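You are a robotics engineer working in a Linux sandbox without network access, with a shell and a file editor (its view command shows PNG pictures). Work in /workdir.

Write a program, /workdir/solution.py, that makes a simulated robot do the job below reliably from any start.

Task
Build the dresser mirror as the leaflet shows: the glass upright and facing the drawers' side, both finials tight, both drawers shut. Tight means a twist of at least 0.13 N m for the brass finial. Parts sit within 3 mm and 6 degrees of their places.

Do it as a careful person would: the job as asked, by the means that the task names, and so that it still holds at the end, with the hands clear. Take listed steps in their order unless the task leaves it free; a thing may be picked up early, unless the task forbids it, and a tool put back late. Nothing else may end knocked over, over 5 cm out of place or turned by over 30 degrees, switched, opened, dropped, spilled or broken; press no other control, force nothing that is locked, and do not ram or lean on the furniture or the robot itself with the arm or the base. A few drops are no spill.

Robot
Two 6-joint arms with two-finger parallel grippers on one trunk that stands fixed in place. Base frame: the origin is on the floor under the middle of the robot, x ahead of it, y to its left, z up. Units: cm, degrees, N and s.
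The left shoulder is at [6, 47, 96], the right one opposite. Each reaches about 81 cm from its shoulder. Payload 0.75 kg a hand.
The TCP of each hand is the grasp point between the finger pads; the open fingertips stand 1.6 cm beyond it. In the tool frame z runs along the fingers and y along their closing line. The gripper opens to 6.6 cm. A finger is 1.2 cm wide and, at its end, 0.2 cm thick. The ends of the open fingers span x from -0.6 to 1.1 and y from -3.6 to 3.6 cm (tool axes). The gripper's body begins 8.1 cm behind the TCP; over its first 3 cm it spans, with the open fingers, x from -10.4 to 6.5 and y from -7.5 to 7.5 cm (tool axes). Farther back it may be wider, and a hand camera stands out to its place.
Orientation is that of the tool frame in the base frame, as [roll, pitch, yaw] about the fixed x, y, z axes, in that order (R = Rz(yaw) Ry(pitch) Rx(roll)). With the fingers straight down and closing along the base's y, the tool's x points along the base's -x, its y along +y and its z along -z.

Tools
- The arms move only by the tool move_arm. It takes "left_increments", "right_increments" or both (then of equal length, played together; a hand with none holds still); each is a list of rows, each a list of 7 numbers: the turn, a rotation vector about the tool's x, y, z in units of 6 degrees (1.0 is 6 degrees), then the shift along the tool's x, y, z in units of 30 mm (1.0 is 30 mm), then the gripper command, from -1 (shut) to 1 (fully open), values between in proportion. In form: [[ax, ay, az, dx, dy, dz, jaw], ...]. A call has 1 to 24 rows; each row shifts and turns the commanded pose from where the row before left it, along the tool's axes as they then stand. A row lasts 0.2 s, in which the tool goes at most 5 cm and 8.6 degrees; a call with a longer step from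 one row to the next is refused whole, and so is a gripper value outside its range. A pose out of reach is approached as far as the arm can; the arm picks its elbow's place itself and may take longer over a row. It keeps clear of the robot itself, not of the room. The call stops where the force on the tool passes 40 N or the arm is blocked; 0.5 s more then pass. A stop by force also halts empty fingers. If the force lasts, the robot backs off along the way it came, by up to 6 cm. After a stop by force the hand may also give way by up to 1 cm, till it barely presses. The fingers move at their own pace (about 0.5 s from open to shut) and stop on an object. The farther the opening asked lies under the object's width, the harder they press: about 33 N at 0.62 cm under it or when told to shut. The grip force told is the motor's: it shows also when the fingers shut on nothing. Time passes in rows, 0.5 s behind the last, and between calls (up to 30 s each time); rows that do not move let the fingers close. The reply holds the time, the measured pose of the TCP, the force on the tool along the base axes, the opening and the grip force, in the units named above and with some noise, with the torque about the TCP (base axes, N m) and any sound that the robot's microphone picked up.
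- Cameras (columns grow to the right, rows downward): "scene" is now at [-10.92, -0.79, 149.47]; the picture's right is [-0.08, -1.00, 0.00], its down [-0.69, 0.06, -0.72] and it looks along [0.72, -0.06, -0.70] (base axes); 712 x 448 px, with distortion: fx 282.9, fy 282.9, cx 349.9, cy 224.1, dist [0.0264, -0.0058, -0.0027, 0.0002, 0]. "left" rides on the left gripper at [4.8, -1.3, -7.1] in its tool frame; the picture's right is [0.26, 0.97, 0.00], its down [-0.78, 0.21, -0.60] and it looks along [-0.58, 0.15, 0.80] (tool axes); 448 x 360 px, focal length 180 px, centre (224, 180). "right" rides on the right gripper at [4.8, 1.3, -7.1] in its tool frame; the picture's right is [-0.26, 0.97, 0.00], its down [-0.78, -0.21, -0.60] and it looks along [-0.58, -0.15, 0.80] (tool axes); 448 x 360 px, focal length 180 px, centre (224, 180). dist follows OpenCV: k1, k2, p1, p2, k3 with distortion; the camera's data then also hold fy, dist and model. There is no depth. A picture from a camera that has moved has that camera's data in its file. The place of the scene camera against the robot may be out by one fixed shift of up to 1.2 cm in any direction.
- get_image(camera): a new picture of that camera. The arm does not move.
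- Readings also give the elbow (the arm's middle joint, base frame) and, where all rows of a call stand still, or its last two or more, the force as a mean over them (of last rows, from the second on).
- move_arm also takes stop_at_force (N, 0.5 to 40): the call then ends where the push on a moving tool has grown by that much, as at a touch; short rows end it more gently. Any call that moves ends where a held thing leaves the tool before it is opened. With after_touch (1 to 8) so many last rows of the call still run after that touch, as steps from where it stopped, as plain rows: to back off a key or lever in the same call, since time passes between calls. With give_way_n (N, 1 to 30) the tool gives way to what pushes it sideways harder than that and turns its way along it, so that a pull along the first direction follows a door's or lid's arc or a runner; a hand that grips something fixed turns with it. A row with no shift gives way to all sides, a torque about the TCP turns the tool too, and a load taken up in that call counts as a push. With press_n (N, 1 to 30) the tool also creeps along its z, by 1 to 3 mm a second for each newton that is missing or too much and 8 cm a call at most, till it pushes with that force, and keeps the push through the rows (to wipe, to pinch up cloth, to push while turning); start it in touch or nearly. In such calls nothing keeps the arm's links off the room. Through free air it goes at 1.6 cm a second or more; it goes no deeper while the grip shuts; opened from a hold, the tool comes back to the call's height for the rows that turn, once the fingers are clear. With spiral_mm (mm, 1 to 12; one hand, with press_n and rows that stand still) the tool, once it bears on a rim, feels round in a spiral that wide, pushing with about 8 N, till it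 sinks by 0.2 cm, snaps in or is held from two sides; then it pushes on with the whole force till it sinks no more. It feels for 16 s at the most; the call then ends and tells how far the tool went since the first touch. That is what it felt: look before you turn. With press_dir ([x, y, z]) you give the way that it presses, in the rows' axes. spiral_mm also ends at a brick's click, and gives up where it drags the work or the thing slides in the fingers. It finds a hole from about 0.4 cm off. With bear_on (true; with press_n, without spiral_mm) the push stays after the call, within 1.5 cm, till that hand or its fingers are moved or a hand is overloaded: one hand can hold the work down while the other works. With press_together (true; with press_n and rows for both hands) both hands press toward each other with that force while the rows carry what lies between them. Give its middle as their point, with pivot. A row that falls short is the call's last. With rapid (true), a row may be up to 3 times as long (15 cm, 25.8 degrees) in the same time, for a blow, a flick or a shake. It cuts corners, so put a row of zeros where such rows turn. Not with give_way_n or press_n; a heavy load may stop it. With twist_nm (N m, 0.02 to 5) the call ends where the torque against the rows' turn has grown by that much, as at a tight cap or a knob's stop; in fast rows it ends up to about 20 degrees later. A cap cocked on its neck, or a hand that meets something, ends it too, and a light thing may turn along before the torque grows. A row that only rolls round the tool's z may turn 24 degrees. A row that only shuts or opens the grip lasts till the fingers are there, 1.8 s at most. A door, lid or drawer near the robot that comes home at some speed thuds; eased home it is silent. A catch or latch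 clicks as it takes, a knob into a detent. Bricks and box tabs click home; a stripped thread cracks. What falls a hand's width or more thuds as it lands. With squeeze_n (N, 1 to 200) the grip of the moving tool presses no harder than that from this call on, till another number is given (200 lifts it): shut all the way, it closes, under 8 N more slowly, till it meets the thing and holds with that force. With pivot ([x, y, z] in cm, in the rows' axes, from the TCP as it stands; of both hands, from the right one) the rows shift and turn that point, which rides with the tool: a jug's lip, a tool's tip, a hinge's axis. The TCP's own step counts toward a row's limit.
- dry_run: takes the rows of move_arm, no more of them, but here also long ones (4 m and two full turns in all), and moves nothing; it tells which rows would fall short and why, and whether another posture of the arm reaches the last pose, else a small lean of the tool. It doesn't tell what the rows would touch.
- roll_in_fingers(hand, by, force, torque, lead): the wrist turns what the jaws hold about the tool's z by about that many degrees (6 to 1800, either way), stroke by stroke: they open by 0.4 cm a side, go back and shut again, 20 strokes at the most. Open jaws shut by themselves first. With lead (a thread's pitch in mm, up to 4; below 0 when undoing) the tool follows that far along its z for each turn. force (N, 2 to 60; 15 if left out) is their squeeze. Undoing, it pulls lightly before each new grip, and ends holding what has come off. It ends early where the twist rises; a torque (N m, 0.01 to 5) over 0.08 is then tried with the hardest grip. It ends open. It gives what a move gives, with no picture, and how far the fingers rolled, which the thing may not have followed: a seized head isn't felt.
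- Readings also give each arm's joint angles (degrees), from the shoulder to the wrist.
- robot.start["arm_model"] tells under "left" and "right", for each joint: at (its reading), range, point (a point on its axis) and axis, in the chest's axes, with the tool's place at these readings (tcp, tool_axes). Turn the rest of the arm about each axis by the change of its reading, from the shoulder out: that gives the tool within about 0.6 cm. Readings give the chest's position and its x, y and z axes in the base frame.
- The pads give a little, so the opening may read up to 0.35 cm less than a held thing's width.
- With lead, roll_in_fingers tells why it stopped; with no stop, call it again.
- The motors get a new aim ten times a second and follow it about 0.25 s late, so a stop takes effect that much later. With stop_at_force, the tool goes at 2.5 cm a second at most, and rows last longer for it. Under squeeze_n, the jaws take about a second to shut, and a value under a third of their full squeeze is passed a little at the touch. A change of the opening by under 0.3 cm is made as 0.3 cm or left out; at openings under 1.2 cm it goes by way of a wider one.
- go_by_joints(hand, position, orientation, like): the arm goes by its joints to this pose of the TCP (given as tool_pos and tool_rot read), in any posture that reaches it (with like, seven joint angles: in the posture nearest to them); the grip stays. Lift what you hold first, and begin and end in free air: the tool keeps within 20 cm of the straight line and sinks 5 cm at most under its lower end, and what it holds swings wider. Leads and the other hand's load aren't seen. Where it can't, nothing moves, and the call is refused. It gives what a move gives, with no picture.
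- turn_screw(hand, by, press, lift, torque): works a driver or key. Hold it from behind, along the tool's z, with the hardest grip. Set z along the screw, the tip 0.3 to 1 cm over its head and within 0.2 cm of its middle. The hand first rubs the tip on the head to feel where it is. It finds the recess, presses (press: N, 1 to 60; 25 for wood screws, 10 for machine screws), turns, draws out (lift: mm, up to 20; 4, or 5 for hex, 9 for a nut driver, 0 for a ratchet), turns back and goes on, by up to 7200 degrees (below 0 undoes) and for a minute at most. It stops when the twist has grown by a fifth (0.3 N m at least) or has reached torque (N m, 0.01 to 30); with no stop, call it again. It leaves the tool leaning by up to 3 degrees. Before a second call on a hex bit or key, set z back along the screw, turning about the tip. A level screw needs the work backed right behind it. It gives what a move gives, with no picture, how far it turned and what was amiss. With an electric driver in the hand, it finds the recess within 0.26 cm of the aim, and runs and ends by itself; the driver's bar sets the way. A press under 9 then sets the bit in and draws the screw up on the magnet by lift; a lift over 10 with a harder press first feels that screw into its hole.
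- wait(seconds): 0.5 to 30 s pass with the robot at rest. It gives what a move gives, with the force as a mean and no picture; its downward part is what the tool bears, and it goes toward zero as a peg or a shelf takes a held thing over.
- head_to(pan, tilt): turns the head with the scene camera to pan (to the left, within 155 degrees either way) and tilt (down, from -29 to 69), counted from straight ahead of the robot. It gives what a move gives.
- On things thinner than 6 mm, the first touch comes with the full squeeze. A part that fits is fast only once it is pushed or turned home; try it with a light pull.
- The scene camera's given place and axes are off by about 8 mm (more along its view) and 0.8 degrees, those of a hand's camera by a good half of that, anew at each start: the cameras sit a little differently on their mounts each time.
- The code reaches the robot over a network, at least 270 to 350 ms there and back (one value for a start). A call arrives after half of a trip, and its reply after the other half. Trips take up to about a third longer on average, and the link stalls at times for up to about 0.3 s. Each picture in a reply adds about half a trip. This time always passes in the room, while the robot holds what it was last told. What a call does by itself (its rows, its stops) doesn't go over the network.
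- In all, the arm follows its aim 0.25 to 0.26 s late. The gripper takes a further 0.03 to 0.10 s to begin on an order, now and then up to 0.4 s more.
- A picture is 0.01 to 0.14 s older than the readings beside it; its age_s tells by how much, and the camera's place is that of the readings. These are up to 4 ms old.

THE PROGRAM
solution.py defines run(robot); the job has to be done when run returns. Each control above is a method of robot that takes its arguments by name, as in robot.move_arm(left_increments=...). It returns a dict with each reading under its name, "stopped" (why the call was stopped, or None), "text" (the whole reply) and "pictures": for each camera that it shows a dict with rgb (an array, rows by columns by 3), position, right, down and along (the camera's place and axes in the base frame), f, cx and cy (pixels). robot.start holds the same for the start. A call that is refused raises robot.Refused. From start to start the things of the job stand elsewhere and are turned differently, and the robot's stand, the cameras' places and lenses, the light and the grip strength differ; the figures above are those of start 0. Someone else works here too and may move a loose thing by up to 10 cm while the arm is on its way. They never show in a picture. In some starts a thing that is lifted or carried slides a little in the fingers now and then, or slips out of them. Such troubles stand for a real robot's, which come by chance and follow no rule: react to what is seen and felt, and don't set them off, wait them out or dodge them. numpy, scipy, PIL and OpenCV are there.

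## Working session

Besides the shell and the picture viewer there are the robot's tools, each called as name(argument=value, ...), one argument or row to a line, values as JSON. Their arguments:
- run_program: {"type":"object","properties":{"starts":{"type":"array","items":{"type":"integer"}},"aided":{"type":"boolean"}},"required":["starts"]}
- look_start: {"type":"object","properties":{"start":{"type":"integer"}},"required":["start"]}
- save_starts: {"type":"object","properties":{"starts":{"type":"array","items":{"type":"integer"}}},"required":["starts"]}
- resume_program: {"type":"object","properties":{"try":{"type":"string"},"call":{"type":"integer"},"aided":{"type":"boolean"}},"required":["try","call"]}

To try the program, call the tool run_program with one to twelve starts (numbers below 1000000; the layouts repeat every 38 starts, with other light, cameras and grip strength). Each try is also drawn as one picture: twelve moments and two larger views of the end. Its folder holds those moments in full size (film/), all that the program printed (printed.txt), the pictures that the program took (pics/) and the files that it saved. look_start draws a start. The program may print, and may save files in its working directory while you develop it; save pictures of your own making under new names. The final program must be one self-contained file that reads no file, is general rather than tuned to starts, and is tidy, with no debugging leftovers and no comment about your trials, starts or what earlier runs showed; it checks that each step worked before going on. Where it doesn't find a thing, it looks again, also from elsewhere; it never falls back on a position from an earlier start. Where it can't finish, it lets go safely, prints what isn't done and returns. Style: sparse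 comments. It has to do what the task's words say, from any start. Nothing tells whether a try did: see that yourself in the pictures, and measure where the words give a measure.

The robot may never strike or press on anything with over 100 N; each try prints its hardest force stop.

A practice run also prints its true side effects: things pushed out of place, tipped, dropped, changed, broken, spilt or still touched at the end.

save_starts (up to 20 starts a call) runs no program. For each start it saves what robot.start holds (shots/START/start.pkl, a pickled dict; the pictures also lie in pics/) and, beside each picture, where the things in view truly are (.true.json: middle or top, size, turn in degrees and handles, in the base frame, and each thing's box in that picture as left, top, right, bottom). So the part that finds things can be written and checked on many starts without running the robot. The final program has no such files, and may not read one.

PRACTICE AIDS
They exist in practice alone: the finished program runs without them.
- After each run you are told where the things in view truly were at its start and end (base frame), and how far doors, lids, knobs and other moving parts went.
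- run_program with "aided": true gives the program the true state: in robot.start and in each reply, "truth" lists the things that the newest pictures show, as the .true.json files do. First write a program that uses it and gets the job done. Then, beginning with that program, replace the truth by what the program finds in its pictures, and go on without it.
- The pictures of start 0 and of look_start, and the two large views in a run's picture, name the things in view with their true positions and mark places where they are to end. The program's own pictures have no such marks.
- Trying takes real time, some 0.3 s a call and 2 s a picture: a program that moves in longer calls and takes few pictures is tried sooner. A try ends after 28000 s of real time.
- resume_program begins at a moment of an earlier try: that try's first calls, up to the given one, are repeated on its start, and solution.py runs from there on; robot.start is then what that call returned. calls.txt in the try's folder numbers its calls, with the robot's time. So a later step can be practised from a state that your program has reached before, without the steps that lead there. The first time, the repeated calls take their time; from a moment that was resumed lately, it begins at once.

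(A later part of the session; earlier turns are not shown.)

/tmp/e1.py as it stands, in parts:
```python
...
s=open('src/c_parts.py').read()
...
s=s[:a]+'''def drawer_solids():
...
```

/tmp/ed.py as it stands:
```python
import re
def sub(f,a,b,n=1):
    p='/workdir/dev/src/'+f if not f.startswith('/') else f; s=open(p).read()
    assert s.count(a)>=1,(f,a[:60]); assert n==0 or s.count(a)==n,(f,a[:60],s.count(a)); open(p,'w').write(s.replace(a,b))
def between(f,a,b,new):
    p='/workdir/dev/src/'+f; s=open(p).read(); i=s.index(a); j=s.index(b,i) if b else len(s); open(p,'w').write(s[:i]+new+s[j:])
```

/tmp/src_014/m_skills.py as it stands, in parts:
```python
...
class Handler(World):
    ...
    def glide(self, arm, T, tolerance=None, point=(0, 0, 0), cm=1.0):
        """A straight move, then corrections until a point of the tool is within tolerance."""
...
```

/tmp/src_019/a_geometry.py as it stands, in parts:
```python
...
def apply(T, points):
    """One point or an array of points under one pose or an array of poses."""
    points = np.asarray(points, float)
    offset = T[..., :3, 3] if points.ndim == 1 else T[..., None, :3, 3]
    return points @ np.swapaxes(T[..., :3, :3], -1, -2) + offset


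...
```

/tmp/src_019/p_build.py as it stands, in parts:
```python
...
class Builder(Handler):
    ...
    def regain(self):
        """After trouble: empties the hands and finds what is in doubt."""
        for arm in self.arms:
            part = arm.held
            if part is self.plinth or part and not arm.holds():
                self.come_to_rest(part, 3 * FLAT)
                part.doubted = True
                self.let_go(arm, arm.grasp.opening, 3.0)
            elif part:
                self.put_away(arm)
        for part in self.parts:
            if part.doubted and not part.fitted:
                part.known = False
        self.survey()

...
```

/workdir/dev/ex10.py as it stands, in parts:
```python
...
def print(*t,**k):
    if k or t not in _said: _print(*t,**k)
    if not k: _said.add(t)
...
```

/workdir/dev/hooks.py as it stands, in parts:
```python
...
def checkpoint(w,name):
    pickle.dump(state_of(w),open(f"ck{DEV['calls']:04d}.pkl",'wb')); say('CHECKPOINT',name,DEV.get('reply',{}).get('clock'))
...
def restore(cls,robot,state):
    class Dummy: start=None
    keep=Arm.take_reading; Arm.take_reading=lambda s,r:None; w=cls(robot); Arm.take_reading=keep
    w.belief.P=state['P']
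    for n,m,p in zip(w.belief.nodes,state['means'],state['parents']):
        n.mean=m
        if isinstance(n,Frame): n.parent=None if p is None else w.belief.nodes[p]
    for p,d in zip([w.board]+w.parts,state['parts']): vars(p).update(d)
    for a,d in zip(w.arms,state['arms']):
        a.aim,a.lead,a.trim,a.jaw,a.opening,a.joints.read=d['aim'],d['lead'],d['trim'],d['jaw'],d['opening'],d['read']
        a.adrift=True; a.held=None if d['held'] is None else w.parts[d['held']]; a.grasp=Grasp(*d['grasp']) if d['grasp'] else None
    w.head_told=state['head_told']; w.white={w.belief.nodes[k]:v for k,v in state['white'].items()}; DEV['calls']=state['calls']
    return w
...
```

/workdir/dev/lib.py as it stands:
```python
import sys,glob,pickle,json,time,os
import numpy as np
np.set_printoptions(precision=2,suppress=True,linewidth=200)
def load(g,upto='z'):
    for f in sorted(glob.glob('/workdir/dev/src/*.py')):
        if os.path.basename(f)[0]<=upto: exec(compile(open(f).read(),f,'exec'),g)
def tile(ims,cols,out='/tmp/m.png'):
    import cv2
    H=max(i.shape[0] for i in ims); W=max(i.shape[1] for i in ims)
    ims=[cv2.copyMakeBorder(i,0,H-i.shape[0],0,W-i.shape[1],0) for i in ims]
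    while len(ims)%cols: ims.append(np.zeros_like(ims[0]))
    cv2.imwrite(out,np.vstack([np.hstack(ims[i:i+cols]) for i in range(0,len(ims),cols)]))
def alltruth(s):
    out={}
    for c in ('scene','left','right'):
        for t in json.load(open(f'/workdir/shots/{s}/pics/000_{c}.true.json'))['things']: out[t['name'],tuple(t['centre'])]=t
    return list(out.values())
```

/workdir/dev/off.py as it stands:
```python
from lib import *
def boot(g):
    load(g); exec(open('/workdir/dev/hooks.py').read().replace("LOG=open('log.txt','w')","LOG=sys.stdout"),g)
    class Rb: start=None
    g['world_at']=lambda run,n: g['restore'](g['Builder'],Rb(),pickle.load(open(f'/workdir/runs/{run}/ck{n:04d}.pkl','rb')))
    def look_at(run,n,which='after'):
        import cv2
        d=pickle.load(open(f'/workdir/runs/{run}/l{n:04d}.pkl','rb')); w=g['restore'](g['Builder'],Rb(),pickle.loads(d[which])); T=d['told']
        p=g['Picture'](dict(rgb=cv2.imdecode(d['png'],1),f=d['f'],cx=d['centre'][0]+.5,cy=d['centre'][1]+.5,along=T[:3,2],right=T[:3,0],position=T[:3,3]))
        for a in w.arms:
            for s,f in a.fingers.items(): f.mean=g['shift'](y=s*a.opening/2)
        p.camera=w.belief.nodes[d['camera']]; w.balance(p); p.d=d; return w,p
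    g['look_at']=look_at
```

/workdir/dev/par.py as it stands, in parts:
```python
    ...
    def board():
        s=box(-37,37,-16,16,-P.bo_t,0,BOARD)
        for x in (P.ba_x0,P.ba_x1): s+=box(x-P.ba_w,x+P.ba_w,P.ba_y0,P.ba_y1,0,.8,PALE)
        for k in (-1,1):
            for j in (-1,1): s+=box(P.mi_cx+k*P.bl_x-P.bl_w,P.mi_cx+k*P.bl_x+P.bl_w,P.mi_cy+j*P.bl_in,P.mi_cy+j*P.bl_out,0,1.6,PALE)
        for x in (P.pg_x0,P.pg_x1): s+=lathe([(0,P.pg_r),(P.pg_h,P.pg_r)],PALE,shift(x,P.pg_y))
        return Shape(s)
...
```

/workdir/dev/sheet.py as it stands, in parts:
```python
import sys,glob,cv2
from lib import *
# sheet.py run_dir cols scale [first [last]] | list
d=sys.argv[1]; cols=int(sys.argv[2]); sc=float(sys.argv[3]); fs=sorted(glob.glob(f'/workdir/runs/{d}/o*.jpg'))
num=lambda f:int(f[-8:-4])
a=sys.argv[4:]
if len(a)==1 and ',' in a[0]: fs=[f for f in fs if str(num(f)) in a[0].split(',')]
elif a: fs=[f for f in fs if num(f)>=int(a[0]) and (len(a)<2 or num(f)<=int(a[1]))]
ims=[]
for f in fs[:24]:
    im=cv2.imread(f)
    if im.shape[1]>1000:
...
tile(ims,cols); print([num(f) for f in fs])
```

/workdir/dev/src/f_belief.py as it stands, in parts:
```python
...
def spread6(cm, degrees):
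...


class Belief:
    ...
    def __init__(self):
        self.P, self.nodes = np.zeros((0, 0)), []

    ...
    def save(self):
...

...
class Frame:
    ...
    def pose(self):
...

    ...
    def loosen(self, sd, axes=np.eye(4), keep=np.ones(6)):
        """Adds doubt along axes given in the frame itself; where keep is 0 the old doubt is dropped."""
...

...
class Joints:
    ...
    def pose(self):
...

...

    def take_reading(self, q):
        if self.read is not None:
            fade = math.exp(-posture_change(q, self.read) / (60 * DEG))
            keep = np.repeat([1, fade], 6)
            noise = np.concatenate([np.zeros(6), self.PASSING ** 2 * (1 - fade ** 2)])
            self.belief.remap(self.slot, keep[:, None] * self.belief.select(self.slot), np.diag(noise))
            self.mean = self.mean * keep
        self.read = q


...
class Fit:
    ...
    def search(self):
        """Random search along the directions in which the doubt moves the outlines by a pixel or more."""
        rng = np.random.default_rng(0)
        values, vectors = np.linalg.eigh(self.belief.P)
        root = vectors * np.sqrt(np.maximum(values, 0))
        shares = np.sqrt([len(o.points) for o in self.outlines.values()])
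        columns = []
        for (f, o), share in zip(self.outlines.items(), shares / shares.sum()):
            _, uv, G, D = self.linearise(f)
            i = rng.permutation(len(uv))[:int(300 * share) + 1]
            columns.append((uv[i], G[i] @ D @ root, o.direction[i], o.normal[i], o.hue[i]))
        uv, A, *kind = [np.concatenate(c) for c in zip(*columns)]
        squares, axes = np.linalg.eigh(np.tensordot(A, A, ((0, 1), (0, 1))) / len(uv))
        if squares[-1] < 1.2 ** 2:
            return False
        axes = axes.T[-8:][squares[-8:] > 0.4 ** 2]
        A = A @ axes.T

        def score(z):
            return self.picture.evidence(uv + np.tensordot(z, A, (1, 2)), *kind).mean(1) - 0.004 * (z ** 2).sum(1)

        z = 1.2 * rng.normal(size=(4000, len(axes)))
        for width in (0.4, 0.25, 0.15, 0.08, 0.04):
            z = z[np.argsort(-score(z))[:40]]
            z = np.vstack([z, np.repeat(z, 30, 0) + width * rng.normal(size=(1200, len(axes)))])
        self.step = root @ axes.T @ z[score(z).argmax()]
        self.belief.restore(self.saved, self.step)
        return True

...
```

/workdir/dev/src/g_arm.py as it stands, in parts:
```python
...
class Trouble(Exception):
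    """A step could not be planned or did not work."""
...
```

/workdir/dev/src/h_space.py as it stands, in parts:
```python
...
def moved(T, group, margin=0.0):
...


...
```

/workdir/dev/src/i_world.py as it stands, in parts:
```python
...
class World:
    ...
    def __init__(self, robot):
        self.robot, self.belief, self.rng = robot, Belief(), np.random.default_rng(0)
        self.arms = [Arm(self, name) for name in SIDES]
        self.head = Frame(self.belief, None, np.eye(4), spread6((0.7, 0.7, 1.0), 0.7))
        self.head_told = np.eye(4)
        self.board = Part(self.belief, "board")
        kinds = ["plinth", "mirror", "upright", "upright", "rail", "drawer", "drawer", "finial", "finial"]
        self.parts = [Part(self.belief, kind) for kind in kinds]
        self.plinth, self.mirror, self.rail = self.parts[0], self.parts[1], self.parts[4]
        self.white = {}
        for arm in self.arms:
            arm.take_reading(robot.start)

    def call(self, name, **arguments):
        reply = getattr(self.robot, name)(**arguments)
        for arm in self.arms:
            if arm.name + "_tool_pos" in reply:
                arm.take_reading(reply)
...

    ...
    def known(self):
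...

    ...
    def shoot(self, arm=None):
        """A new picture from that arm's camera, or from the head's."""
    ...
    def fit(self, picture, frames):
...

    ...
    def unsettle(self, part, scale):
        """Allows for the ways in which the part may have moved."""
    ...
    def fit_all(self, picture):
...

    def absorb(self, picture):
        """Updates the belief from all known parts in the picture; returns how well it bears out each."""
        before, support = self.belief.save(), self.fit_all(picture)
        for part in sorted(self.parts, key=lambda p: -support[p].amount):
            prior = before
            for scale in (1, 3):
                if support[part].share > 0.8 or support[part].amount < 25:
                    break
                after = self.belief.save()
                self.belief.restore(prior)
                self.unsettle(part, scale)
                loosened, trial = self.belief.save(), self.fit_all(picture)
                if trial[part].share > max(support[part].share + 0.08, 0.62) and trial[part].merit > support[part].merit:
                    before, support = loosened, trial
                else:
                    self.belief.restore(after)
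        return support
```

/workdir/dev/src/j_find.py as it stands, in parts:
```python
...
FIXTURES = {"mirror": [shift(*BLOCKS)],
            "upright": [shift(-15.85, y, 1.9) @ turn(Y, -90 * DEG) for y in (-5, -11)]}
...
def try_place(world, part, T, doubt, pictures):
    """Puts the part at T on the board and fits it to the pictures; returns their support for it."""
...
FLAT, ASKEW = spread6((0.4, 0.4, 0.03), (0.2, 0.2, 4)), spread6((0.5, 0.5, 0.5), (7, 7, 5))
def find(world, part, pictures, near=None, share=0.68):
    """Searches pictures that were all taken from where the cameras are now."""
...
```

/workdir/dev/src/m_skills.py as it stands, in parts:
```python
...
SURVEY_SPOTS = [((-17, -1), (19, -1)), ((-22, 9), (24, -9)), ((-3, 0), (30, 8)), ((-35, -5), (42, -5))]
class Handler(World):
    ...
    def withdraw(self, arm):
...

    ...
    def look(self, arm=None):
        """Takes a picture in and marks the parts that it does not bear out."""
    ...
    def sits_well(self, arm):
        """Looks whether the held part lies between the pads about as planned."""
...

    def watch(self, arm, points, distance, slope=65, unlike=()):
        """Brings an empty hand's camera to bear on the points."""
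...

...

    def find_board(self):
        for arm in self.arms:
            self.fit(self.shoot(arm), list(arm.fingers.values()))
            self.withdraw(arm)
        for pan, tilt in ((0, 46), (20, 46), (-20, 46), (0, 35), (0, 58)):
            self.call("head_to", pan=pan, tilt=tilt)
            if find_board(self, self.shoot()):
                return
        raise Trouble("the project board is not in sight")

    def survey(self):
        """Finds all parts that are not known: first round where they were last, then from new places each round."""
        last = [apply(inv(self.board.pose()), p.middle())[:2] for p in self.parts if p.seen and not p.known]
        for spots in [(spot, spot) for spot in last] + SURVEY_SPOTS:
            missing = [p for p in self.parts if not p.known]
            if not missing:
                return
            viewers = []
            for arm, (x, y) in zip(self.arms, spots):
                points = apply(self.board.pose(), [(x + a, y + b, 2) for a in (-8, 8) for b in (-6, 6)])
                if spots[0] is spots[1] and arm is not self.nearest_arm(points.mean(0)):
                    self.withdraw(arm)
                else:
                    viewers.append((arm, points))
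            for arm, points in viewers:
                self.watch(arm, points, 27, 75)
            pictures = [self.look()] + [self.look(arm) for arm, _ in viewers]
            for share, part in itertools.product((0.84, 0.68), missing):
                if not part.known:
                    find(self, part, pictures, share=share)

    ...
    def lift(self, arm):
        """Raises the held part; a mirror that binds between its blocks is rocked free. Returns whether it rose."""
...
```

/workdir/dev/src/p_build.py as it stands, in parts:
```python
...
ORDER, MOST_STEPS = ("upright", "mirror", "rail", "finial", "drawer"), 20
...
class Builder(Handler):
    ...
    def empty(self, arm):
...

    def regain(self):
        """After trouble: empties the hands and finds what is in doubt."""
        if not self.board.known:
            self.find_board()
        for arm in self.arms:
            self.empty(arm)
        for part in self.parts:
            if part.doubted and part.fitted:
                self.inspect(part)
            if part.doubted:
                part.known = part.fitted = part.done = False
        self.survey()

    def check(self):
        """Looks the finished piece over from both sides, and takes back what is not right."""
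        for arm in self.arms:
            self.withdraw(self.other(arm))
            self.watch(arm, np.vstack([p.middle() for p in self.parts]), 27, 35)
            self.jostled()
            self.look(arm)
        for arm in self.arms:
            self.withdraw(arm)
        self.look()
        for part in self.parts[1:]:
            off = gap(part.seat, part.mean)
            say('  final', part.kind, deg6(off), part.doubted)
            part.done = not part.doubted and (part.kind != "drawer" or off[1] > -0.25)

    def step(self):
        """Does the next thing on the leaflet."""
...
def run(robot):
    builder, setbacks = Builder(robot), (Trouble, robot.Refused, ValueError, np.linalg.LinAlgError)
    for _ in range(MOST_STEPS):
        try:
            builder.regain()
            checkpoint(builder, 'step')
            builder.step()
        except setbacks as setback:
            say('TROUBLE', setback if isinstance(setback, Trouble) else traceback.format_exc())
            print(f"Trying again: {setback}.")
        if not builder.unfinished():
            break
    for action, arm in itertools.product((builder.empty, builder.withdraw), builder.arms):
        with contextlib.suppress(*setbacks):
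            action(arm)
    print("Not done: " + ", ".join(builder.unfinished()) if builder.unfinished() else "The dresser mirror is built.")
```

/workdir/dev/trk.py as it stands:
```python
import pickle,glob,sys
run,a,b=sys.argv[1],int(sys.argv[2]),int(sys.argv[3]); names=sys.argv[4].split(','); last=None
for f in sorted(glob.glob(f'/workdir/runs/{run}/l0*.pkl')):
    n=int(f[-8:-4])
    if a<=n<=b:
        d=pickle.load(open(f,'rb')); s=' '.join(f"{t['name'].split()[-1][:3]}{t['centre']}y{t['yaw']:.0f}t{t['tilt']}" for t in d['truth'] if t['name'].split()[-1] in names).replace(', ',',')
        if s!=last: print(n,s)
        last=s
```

```bash
cd /workdir/dev; python3 - <<'E'
exec(open('/tmp/ed.py').read())
sub('/workdir/dev/hooks.py',"vars(p).update(d)","vars(p).update({k:v for k,v in d.items() if k!='failures' or v.shape==p.failures.shape})")
E
./lg 026_start13 335 380 " look \|  mv \|CHECKPOINT\|move_arm\|  jaw" 150 | uniq | head -24; python3 trk.py 026_start13 335 470 plinth,finial | cut -c1-130 | head -30; ./lg 022_start26 1 40 " look \|  mv \|  jaw\|CHECK" 170 | uniq | head -30; cat /tmp/t6.py
```

```text
[335]   near [0.01 0.05 0.1 ]
[336]   reached [-0.04  0.01 -0.06]
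[337]   screw 319  twist -0.05 2.31 [ 41.69   5.21 102.08]
[339]   finial [[ 0.   -0.    0.65]]
[340]   anchor moved [-0.06  0.02  0.47 -0.39 -0.12  0.11]
[342]   screw 319  twist 0.01 2.31 [ 41.52   5.17 101.9 ]
[344]   finial [[0.01 0.01 0.57]]
[347]   screw 319  twist -0.04 2.27 [ 41.83   5.46 101.74]
[349]   finial [[-0.02  0.02  0.5 ]]
[352]   screw 319  twist -0.05 2.27 [ 41.82   5.64 101.67]
[354]   finial [[0.01 0.02 0.42]]
[355]   anchor moved [ 0.07 -0.03 -0.38  0.07  0.11  0.27]
[357]   screw 319  twist -0.06 2.27 [ 41.86   5.59 101.62]
[359]   finial [[0.02 0.02 0.32]]
[360]   anchor moved [-0.03  0.06  0.3  -0.07 -0.13  0.32]
[362]   screw 319  twist -0.02 2.27 [ 41.9    5.73 101.49]
[364]   finial [[0.06 0.01 0.23]]
[367]   screw 281 in row 22  twist 0.27 2.31 [ 41.78   5.86 101.14]
[368]   bore [ 41.82   5.86 101.12] [-10.8, 11.1, -1.1]
[370]   finial [[0.   0.04 0.15]]
[373]   screw 21 in row 8 ( twist 0.18 2.27 [ 41.96   6.2  101.66]
[374]   bore [ 42.22   6.47 101.32] [-9.7, 11.9, -9.9]
[376]   finial [[-0.01 -0.01  0.11]]
[379] TROUBLE Traceback (most recent call last):
335 pli[40.9,-3.8,77.8]y-91t0 fin[42.0,-12.6,100.2]y-130t0 fin[42.3,4.9,100.8]y-179t0
339 pli[41.0,-3.6,77.8]y-91t0 fin[42.0,-12.5,100.2]y-130t0 fin[42.3,5.1,100.8]y-138t0
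344 pli[41.0,-3.6,77.8]y-91t0 fin[42.0,-12.4,100.2]y-129t0 fin[42.3,5.2,100.7]y-99t0
349 pli[41.0,-3.5,77.8]y-91t0 fin[42.0,-12.4,100.2]y-129t0 fin[42.4,5.3,100.6]y-61t0
354 pli[41.0,-3.4,77.8]y-91t0 fin[42.1,-12.2,100.2]y-129t0 fin[42.4,5.4,100.5]y-18t0
359 pli[41.1,-3.2,77.8]y-91t0 fin[42.1,-12.0,100.2]y-129t0 fin[42.4,5.6,100.4]y26t0
364 pli[41.1,-3.0,77.8]y-91t0 fin[42.2,-11.8,100.2]y-129t0 fin[42.4,5.7,100.3]y71t0
370 pli[41.1,-3.0,77.8]y-91t0 fin[42.2,-11.8,100.2]y-129t0 fin[42.4,5.8,100.2]y156t0
376 pli[41.2,-2.6,77.8]y-92t0 fin[41.7,-11.4,100.3]y-131t1 fin[42.5,6.1,100.3]y154t1
[13] find plinth True [(208, 0.9), (202, 0.61), (90, 0.39)] [57.03 14.79 78.32]  pli err[ 0.5 -0.   0.5] t0 1.8s
[13] find mirror False [(187, 0.64), (185, 0.64), (157, 0.54)] [0.  0.  7.1]  6.1s
[13] find upright True [(188, 0.91), (161, 0.92)] [42.36 31.32 77.22]  upr err[ 0.4 -0.2  0.4] t90 0.3s
[13] find upright True [(162, 0.92), (0, 0.93)] [48.38 31.3  77.22]  upr err[ 0.4 -0.1  0.4] t90 0.3s
[13] find rail False [(31, 0.36), (26, 0.4), (21, 0.41)] [0.  0.  1.8]  2.0s
[13] find drawer True [(118, 0.9), (0, 0.52), (0, 0.23)] [64.34 30.82 77.11]  dra err[ 0.4 -0.1  0.4] t0 1.0s
[13] find drawer False [(48, 0.48), (38, 0.49), (0, 0.22)] [0.   3.25 1.8 ]  5.5s
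[13] find finial False [(0, 0.31), (0, 0.35), (0, 0.41)] [0.   0.   1.85]  1.6s
[13] find finial False [(0, 0.3), (0, 0.33), (0, 0.41)] [0.   0.   1.85]  1.5s
[13] find mirror False [(185, 0.66), (183, 0.65), (112, 0.42)] [0.  0.  7.1]  4.9s
[13] find rail False [(26, 0.34), (25, 0.41), (24, 0.37)] [0.  0.  1.8]  1.8s
[13] find drawer False [(49, 0.54), (41, 0.44), (0, 0.24)] [0.   3.25 1.8 ]  5.4s
[13] find finial False [(0, 0.35), (0, 0.31), (0, 0.37)] [0.   0.   1.85]  1.7s
[13] find finial False [(0, 0.18), (0, 0.3), (0, 0.35)] [0.   0.   1.85]  1.8s
[18] find mirror False [(250, 0.79), (236, 0.72), (216, 0.67)] [0.  0.  7.1]  4.7s
[18] find rail False [(150, 0.65), (115, 0.61), (94, 0.61)] [0.  0.  1.8]  1.8s
[18] find drawer False [(184, 0.75), (179, 0.73), (168, 0.7)] [0.   3.25 1.8 ]  5.8s
[18] find finial False [(9, 0.6), (7, 0.63), (7, 0.69)] [0.   0.   1.85]  1.7s
[18] find finial False [(11, 0.62), (8, 0.59), (8, 0.63)] [0.   0.   1.85]  1.7s
[18] find mirror True [(240, 0.77), (227, 0.7), (114, 0.43)] [ 63.3  -17.72  83.38]  mir err[-0.3  0.4  1.4] t0 4.8s
[18] find rail True [(234, 0.69), (191, 0.65), (159, 0.68)] [ 54.54 -17.89  78.02]  rai err[-0.1  0.2  1.3] t0 2.1s
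[18] find drawer False [(169, 0.65), (149, 0.49), (144, 0.56)] [0.   3.25 1.8 ]  5.7s
[18] find finial False [(11, 0.52), (8, 0.49), (7, 0.51)] [0.   0.   1.85]  1.7s
[18] find finial False [(14, 0.59), (10, 0.56), (6, 0.57)] [0.   0.   1.85]  1.7s
[23] find drawer False [(80, 0.71), (64, 0.65), (54, 0.66)] [0.   3.25 1.8 ]  4.5s
[23] find finial False [(16, 0.61), (16, 0.61), (15, 0.74)] [0.   0.   1.85]  1.8s
[23] find finial False [(15, 0.74), (14, 0.61), (14, 0.73)] [0.   0.   1.85]  1.8s
[23] find drawer True [(81, 0.74), (71, 0.62), (57, 0.66)] [ 41.13 -14.24  75.95]  dra err[ 1.5 -0.5 -0.7] t0 4.7s
[23] find finial True [(18, 0.75), (16, 0.67), (15, 0.64)] [37.16 -2.4  76.69]  fin err[0.5 0.  0.6] t90 2.2s
[23] find finial False [(0, 0.31), (0, 0.48), (0, 0.47)] [0.   0.   1.85]  1.9s
import sys,re; sys.path.insert(0,'/tmp')
from t3 import *
import t3
out=[]
t3.say=lambda *a: out.append(' '.join(map(str,a[1:]))) if a[0] in('plan','noplan') else None
class Done(Exception): pass
class Fake(Builder):
    def take(s,arm,part,g,stand_off=5): s.now=part
    def glide(s,*a,**k): pass
    def look(s,*a): pass
    def lay_down(s,arm,T): s.now.mean=inv(s.board.pose())@T
    def slide(s,arm,g,poses): s.plinth.mean=inv(s.board.pose())@poses[-1]; out.append('SLIDE '+arm.name[0])
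    def go_to_pose(s,*a): raise Done
    def tool_at(s,*a): return None
for s in map(int,sys.argv[1:]):
    w=ideal(s); w.__class__=Fake; t0=time.time(); del out[:]
    try: w.place_plinth()
    except Trouble as e: print(s,'PLINTH',e,out); continue
    for kind in ("upright", "mirror", "rail", "finial", "drawer"):
        for n in range(5):
            left=[p for p in w.of_kind(kind) if p.known and not p.fitted]
            if not left: break
            part=min(left,key=lambda p:(p.attempts,p.middle()[0])); part.attempts+=1
            try: w.present(part)
            except Trouble as e: out.append('FAIL')
            except Done:
                part.parent=w.plinth; part.mean=part.seat; part.fitted=True
                if kind=='finial': out[-1]+=' lean%.0f'%(angle_between(part.seat[:3,2],Z)/DEG)
    print(s,'OK' if all(p.fitted for p in w.parts[1:] if p.known) else 'BAD',' | '.join(re.sub(r'spot.*','>',o).replace('cost ','').replace('take ','t').replace(' direct','').replace('upright','up').replace('left','L').replace('right ','R ') for o in out),'%.0fs'%(time.time()-t0),flush=True)
```

```bash
cd /workdir/dev; export OMP_NUM_THREADS=1; ./lg 022_start26 1 40 " find \|  mv \|  jaw\|CHECK" 170 | uniq | head -22; python3 sheet.py 022_start26 3 0.6 1 28
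```

```text
[11] look head boa:0.83/606 
[12] look left boa:0.80/357 
[13] look right boa:0.62/404 
[16] look head boa:0.87/560 pli:0.91/162 upr:0.72/135 upr:0.79/140 dra:0.84/93  pli err[ 0.5 -0.   0.5] t0
[17] look left boa:0.98/262 pli:0.96/300 upr:0.94/134 upr:0.90/189 dra:0.91/198  pli err[0.5 0.1 0.5] t0
[18] look right boa:0.42/337  pli err[0.5 0.1 0.5] t0
[21] look head boa:0.92/501 pli:0.87/146 mir:0.94/210 upr:0.85/135 upr:0.94/141 rai:0.96/145 dra:0.81/74  pli err[0.5 0.1 0.6] t0
[22] look left boa:0.95/358 pli:0.98/226 upr:0.96/177 upr:0.95/160 dra:0.84/103  pli err[0.5 0.1 0.6] t0
[23] look right pli:0.20/87 boa:0.57/278 mir:0.58/171 rai:0.81/239  pli err[0.5 0.1 0.6] t0
[26] look head boa:0.95/496 pli:0.89/162 mir:0.95/212 upr:0.74/135 upr:0.86/139 rai:0.64/144 dra:0.84/92 dra:0.75/96 fin:0.92/58  pli err[0.4 0.1 0.6] t0
[27] look left boa:0.99/220 upr:0.93/205 upr:0.85/158  pli err[0.4 0.1 0.5] t0
[28] look right boa:0.75/172 mir:0.72/106 rai:0.87/74  pli err[0.4 0.  0.5] t0
[28] slide [-7.87  4.13  0.    3.12] [  7.  -11.5   0.    0. ] ['drawer', 'finial', 'finial'] [('left', np.int64(22), 45)]
[28] noplan drawer [ 41.07 -14.3   75.88] take inf give 0.0
[28] TROUBLE no grasp brings the drawer to its place
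[28] slide [-7.87  4.13  0.    3.12] [  7.  -11.5   0.    0. ] ['drawer', 'finial', 'finial'] [('left', np.int64(22), 45)]
[28] noplan drawer [ 41.07 -14.3   75.88] take inf give 0.0
[28] TROUBLE no grasp brings the drawer to its place
[28] slide [-7.87  4.13  0.    3.12] [  7.  -11.5   0.    0. ] ['drawer', 'finial', 'finial'] [('left', np.int64(22), 45)]
[28] noplan drawer [ 41.07 -14.3   75.88] take inf give 0.0
[28] TROUBLE no grasp brings the drawer to its place
[28] slide [-7.87  4.13  0.    3.12] [  7.  -11.5   0.    0. ] ['drawer', 'finial', 'finial'] [('left', np.int64(22), 45)]
[11, 12, 13, 16, 17, 18, 21, 22, 23, 26, 27, 28]
```

View /tmp/m.png

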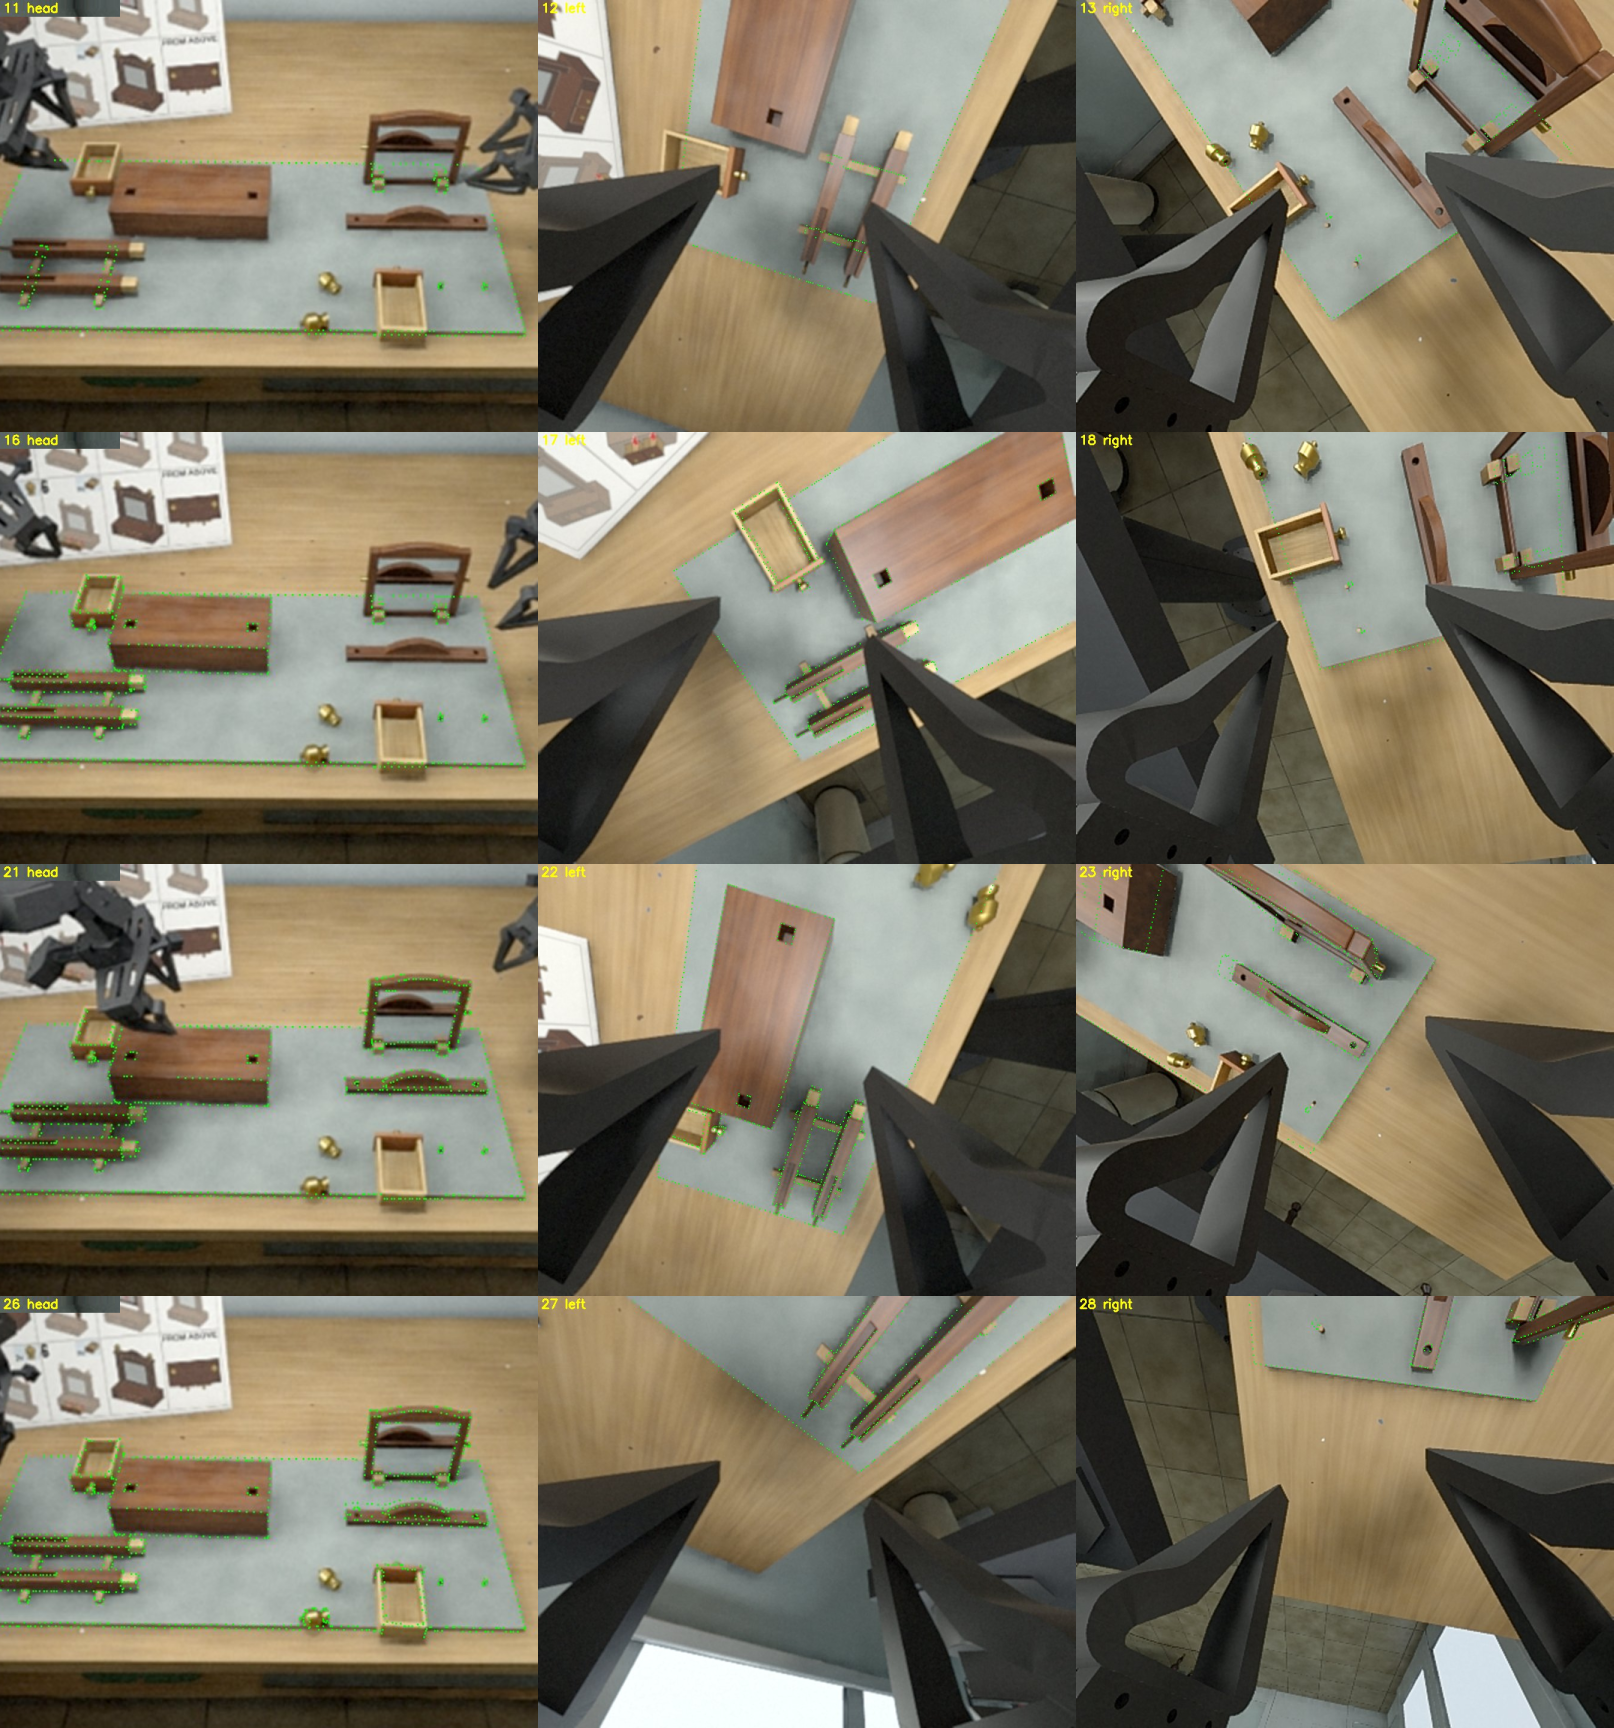

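```bash
cd /workdir/dev; export OMP_NUM_THREADS=1; cat > /tmp/t8.py <<'E'
import sys,re; sys.path.insert(0,'/workdir/dev')
from off import *
boot(globals())
say=lambda *a:None
_rng=np.random.default_rng
from multiprocessing import Pool
def one(run):
    ns=sorted(int(f[-8:-4]) for f in glob.glob(f'/workdir/runs/{run}/l0*.pkl'))[:3]; out=run
    for n in ns[1:]:
        out+=' |'
        for marks in (0,1):
            w,p=look_at(run,n,'before')
            if marks:
                w2,h=look_at(run,ns[0]); h.camera=w.head
                for part in w.parts[1:4]:
                    for T in FIXTURES[part.kind][int(part is w.parts[3]):][:1]: s=try_place(w,part,T,FLAT/4,[h]); out+=' %.2f'%s.share if n==ns[1] else ''
            sv=w.belief.save()
            for seed in range(3):
                np.random.default_rng=lambda s:_rng(seed)
                w.belief.restore(sv); s=w.fit(p,w.known()).support[w.board]; out+=' %.2f/%.0f'%(s.share,s.merit)
            out+=' ;'
    return out
runs=[r.split('/')[-1] for r in sorted(glob.glob('/workdir/runs/022*')+glob.glob('/workdir/runs/018*'))]
for o in Pool(2).imap(one,runs): print(o,flush=True)
E
python3 /tmp/t8.py
```

```text
018_start13 | 0.87/172 0.87/172 0.87/172 ; 0.91 0.93 0.83 0.90/177 0.90/177 0.90/177 ; | 0.79/84 0.78/83 0.79/84 ; 0.92/91 0.93/92 0.92/91 ;
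018_start2 | 0.76/97 0.76/97 0.77/98 ; 0.87 0.86 0.80 0.65/91 0.72/97 0.74/100 ; | 0.79/123 0.80/122 0.80/122 ; 0.93/128 0.93/127 0.93/128 ;
018_start20 | 0.79/126 0.79/126 0.79/127 ; 0.95 0.97 0.92 0.67/114 0.66/112 0.65/126 ; | 0.85/124 0.85/124 0.85/125 ; 0.96/135 0.96/136 0.96/135 ;
018_start26 | 0.81/118 0.81/118 0.81/118 ; 0.96 0.74 0.74 0.87/132 0.86/131 0.87/131 ; | 0.71/104 0.72/104 0.72/104 ; 0.96/133 0.97/134 0.96/130 ;
018_start31 | 0.83/131 0.83/131 0.83/132 ; 0.89 0.73 0.89 0.96/152 0.96/152 0.96/152 ; | 0.84/112 0.83/112 0.83/111 ; 0.93/124 0.94/124 0.93/124 ;
018_start7 | 0.77/106 0.77/109 0.77/107 ; 0.96 0.94 0.94 0.90/127 0.90/127 0.89/127 ; | 0.79/89 0.79/90 0.79/90 ; 0.90/103 0.91/103 0.92/103 ;
022_start0 | 0.83/139 0.83/139 0.83/139 ; 0.95 0.94 0.94 0.96/155 0.96/155 0.96/157 ; | 0.88/135 0.88/134 0.87/134 ; 0.92/122 0.92/121 0.92/120 ;
022_start1 | 0.86/156 0.86/155 0.86/154 ; 0.94 0.92 0.89 0.97/177 0.97/179 0.97/178 ; | 0.78/75 0.78/74 0.78/75 ; 0.95/86 0.95/85 0.95/87 ;
022_start13 | 0.87/170 0.87/169 0.87/170 ; 0.88 0.86 0.75 0.94/179 0.94/179 0.94/180 ; | 0.79/77 0.77/77 0.78/77 ; 0.94/89 0.94/89 0.94/89 ;
022_start2 | 0.76/104 0.77/104 0.77/104 ; 0.82 0.89 0.88 0.77/107 0.77/107 0.55/63 ; | 0.79/118 0.80/117 0.80/118 ; 0.94/128 0.93/128 0.94/128 ;
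022_start20 | 0.78/124 0.78/124 0.78/124 ; 0.94 0.90 0.92 0.65/103 0.66/97 0.66/102 ; | 0.84/128 0.85/128 0.85/128 ; 0.96/137 0.96/139 0.96/137 ;
022_start26 | 0.80/117 0.80/117 0.80/118 ; 0.97 0.72 0.78 0.88/133 0.86/127 0.88/132 ; | 0.61/87 0.74/110 0.72/101 ; 0.88/126 0.95/130 0.95/133 ;
022_start3 | 0.76/114 0.76/113 0.76/114 ; 0.97 0.83 0.80 0.91/133 0.91/133 0.91/133 ; | 0.77/79 0.77/79 0.76/79 ; 0.95/93 0.96/92 0.95/92 ;
022_start31 | 0.83/131 0.83/130 0.83/130 ; 0.85 0.90 0.89 0.98/151 0.98/151 0.98/151 ; | 0.84/115 0.84/114 0.85/117 ; 0.92/127 0.92/127 0.92/126 ;
022_start4 | 0.81/126 0.81/126 0.81/127 ; 0.98 0.80 0.84 0.91/147 0.91/147 0.91/145 ; | 0.84/104 0.84/105 0.84/104 ; 0.95/112 0.95/113 0.95/113 ;
022_start7 | 0.78/104 0.78/104 0.78/104 ; 0.93 0.81 0.91 0.88/130 0.87/129 0.88/131 ; | 0.81/97 0.80/97 0.80/97 ; 0.91/111 0.92/110 0.92/109 ;
```

```bash
cd /workdir/dev; export OMP_NUM_THREADS=1; cat > /tmp/e5.py <<'E'
exec(open('/tmp/ed.py').read())
sub('f_belief.py','''        rng = np.random.default_rng(0)
        values''','''        rng = self.belief.rng
        values''')
sub('f_belief.py','self.P, self.nodes = np.zeros((0, 0)), []','self.P, self.nodes, self.rng = np.zeros((0, 0)), [], np.random.default_rng(0)')
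sub('f_belief.py','''    def take_reading(self, q):''','''    def loosen(self, scale):
        self.belief.P[self.slot, self.slot] += np.diag(np.append(scale * self.LASTING, np.zeros(6)) ** 2)

    def take_reading(self, q):''')
between('i_world.py','    def absorb(',None,'''    def absorb(self, picture):
        """Updates the belief from all known parts in the picture; returns how well it bears out each.

        A part that fits badly may have moved. If the board fits badly, the arm with the camera was misjudged.
        """
        before, support = self.belief.save(), self.fit_all(picture)
        suspects = [self.board] * (picture.camera is not self.head and support[self.board].amount > 150)
        for part in suspects + sorted(self.parts, key=lambda p: -support[p].amount):
            prior = before
            for scale in (1, 3):
                if support[part].share > 0.8 or support[part].amount < 25:
                    break
                after = self.belief.save()
                self.belief.restore(prior)
                if part is self.board:
                    picture.camera.parent.loosen(0.3 * scale)
                else:
                    self.unsettle(part, scale)
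                loosened, trial = self.belief.save(), self.fit_all(picture)
                if trial[part].share > max(support[part].share + 0.08, 0.62) and trial[part].merit > support[part].merit:
                    before, support = loosened, trial
                else:
                    self.belief.restore(after)
        return support


''')
between('m_skills.py','    def find_board(self)','    def survey','''    def find_board(self):
        """Finds the board by the head's camera, and sets the hands' cameras by it and the large parts."""
        for arm in self.arms:
            self.fit(self.shoot(arm), list(arm.fingers.values()))
            self.withdraw(arm)
        for pan, tilt in ((0, 46), (20, 46), (-20, 46), (0, 35), (0, 58)):
            self.call("head_to", pan=pan, tilt=tilt)
            picture = self.shoot()
            if find_board(self, picture):
                break
        else:
            raise Trouble("the project board is not in sight")
        large = [p for p in self.parts if not p.known and p.kind not in ("drawer", "finial")]
        for part in large:
            find(self, part, [picture])
        for arm, spot in zip(self.arms, SURVEY_SPOTS[0]):
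            self.watch(arm, self.patch(*spot), 27, 75)
            self.look(arm)
        for part in large:
            part.known = part.seen = False

    def patch(self, x, y):
        return apply(self.board.pose(), [(x + a, y + b, 2) for a in (-8, 8) for b in (-6, 6)])

''')
sub('m_skills.py','''            for arm, (x, y) in zip(self.arms, spots):
                points = apply(self.board.pose(), [(x + a, y + b, 2) for a in (-8, 8) for b in (-6, 6)])
''','''            for arm, spot in zip(self.arms, spots):
                points = self.patch(*spot)
''')
sub('p_build.py','''    def check(self):''','''    def start_afresh(self):
        """Drops what is known of the arms' errors and the loose parts, since a wrong belief may be in the way."""
        for arm in self.arms:
            arm.joints.loosen(0.5)
        self.head.loosen(spread6(0.5, 0.5))
        self.board.known = False
        for part in self.parts:
            part.failures = np.minimum(part.failures, 2)
            if not part.fitted and (part is not self.plinth or not any(p.fitted for p in self.parts)):
                part.known = part.seen = False

    def check(self):''')
sub('p_build.py','''        if not self.board.known:
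            self.find_board()
        for arm in self.arms:
            self.empty(arm)
''','''        for arm in self.arms:
            self.empty(arm)
        if afresh:
            self.start_afresh()
        if not self.board.known:
            self.find_board()
''')
sub('p_build.py','def regain(self):','def regain(self, afresh):')
sub('p_build.py','''    for _ in range(MOST_STEPS):
        try:
            builder.regain()
            checkpoint(builder, 'step')
            builder.step()
        except setbacks as setback:
''','''    in_a_row = 0
    for _ in range(MOST_STEPS):
        try:
            builder.regain(afresh=in_a_row % 3 == 2)
            checkpoint(builder, 'step')
            builder.step()
            in_a_row = 0
        except setbacks as setback:
            in_a_row += 1
''')
E
python3 /tmp/e5.py; cat /tmp/t3.py | head -40
```

```text
import sys; sys.path.insert(0,'/workdir/dev')
from lib import *
t0=time.time(); load(globals()); print('import',time.time()-t0, {k:len(g.tool) for k,g in GRASPS.items()})
exec(open('/workdir/dev/hooks.py').read().replace("LOG=open('log.txt','w')","LOG=sys.stdout"))
class Rb:
    def __init__(s,st): s.start=st
def ideal(s):
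    st=pickle.load(open(f'/workdir/shots/{s}/start.pkl','rb')); w=Handler(Rb(st)); tr=alltruth(s); items=truth_items(tr)
    B=[T for n,T in items if n=='board'][0]; w.board.reset(None,B,np.zeros(6)); w.board.known=True
    for t in tr:
        if 'finial' in t['name']: items.append(('finial',pose(rot(Z*t['yaw']*DEG),[*t['centre'][:2],74.9])@RESTS['finial'][0]))
    for n,T in items:
        ps=[p for p in w.of_kind(n) if not p.known]
        if ps: ps[0].reset(w.board,inv(B)@T,np.zeros(6)); ps[0].known=True
    for a in w.arms: a.joints.read=REST
    return w
if __name__=='__main__':
  for s in map(int,sys.argv[1:]):
    w=ideal(s); t0=time.time(); g=work_spot(w)
    try:
        way,hit,st=plan_slide(w,g); print(s,'from',deg6(np.r_[plinth_state(w),0,0])[[0,1,3]],'goal',deg6(np.r_[g,0,0])[[0,1,3]],'awk %.1f'%awkwardness(w,g),len(way),[p.kind for p in hit],[(a.name,int(g),GRASPS['plinth'].cost[g]*20,len(p)) for a,g,p in st],'%.1fs'%(time.time()-t0))
    except Trouble as e: print(s,e)
```

```bash
cd /workdir/dev; export OMP_NUM_THREADS=1; python3 - <<'E'
exec(open('/tmp/ed.py').read())
sub('p_build.py','part.known = part.seen = False','part.known = False')
sub('m_skills.py','large = [p for p in self.parts if not p.known and p.kind not in ("drawer", "finial")]','large = {p: p.seen for p in self.parts if not p.known and p.kind not in ("drawer", "finial")}')
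sub('m_skills.py','''        for part in large:
            part.known = part.seen = False''','''        for part, seen in large.items():
            part.known, part.seen = False, seen''')
sub('/tmp/t3.py','ps[0].known=True','ps[0].known=ps[0].seen=ps[0].examined=True')
sub('/tmp/t6.py',"    def glide(s,*a,**k): pass","    def lift(s,*a): return True\n    def sits_well(s,*a): return True")
sub('/tmp/t6.py',"print(s,'OK'","print(s,sum(p.known for p in w.parts),'OK'")
sub('/tmp/t6.py',"'%.0fs'%(time.time()-t0),flush=True)","'%.0fs'%(time.time()-t0),flush=True)")
E
cp /tmp/t3.py /tmp/t6.py /tmp/ed.py /workdir/dev/ 2>/dev/null; (python3 /tmp/t6.py $(seq 0 2 37) > /tmp/p0.txt 2>&1 & python3 /tmp/t6.py $(seq 1 2 37) > /tmp/p1.txt 2>&1; wait); cat /tmp/p0.txt /tmp/p1.txt | sort -n | awk '{n=gsub(/>/,">"); f=gsub(/FAIL/,"FAIL"); s=gsub(/SLIDE/,"SLIDE"); printf "%s:%s%s r%d s%d f%d %s; ", $1,$2,$3,n,s,f,$NF}'; echo; cat /tmp/p0.txt /tmp/p1.txt | grep "BAD\|PLINTH\|FAIL" | cut -c1-600
```

```text
0:9OK r4 s2 f0 5s; import:0.5128016471862793{'plinth': r0 s0 f0 34}; import:0.5227501392364502{'plinth': r0 s0 f0 34}; 1:9OK r2 s1 f0 3s; 2:9OK r4 s1 f0 5s; 3:9OK r2 s2 f0 3s; 4:9OK r4 s1 f0 5s; 5:9OK r4 s1 f0 4s; 6:9OK r4 s1 f0 5s; 7:9OK r5 s1 f0 5s; 8:9OK r4 s1 f0 5s; 9:9OK r3 s1 f0 4s; 10:9OK r5 s1 f0 6s; 11:9OK r4 s1 f0 5s; 12:9OK r3 s1 f0 5s; 13:9OK r3 s1 f0 4s; 14:9OK r3 s1 f0 4s; 15:9OK r3 s1 f0 3s; 16:9OK r3 s1 f0 4s; 17:9BAD r3 s1 f4 26s; 18:9OK r4 s1 f0 5s; 19:9OK r4 s1 f0 6s; 20:9OK r4 s1 f0 6s; 21:9OK r5 s1 f0 11s; 22:9OK r3 s1 f0 5s; 23:9OK r4 s1 f0 5s; 24:9OK r4 s1 f0 5s; 25:8OK r5 s1 f0 5s; 26:9OK r4 s1 f0 6s; 27:9OK r6 s1 f0 11s; 28:9OK r6 s1 f0 7s; 29:9OK r4 s1 f0 5s; 30:9OK r4 s1 f0 6s; 31:8OK r4 s1 f0 5s; 32:9OK r5 s1 f0 7s; 33:9OK r4 s1 f0 6s; 34:8OK r4 s1 f0 5s; 35:9OK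 r5 s1 f0 11s; 36:9OK r5 s1 f0 7s; 37:9OK r2 s1 f0 4s; 
17 9 BAD drawer R 2 5.4 t0.8 > | finial L 10 5.8 t0.6 > | SLIDE l | up L 93 6.7 t0.7 > | up R 92 1.4 t1.4 | up L 140 1.1 t1.0 | mirror R 348 1.8 t1.8 | rail R 8 0.0 t0.0 | finial R 10 1.3 t1.3 lean0 | finial L 10 0.6 t0.6 lean0 | drawer L 0 1.5 t0.7 | drawer [ 59.5  -40.59  75.75] t0.7 give 1.4 | FAIL | drawer [ 59.5  -40.59  75.75] t0.7 give 1.4 | FAIL | drawer [ 59.5  -40.59  75.75] t0.7 give 1.4 | FAIL | drawer [ 59.5  -40.59  75.75] t0.7 give 1.4 | FAIL 26s
```

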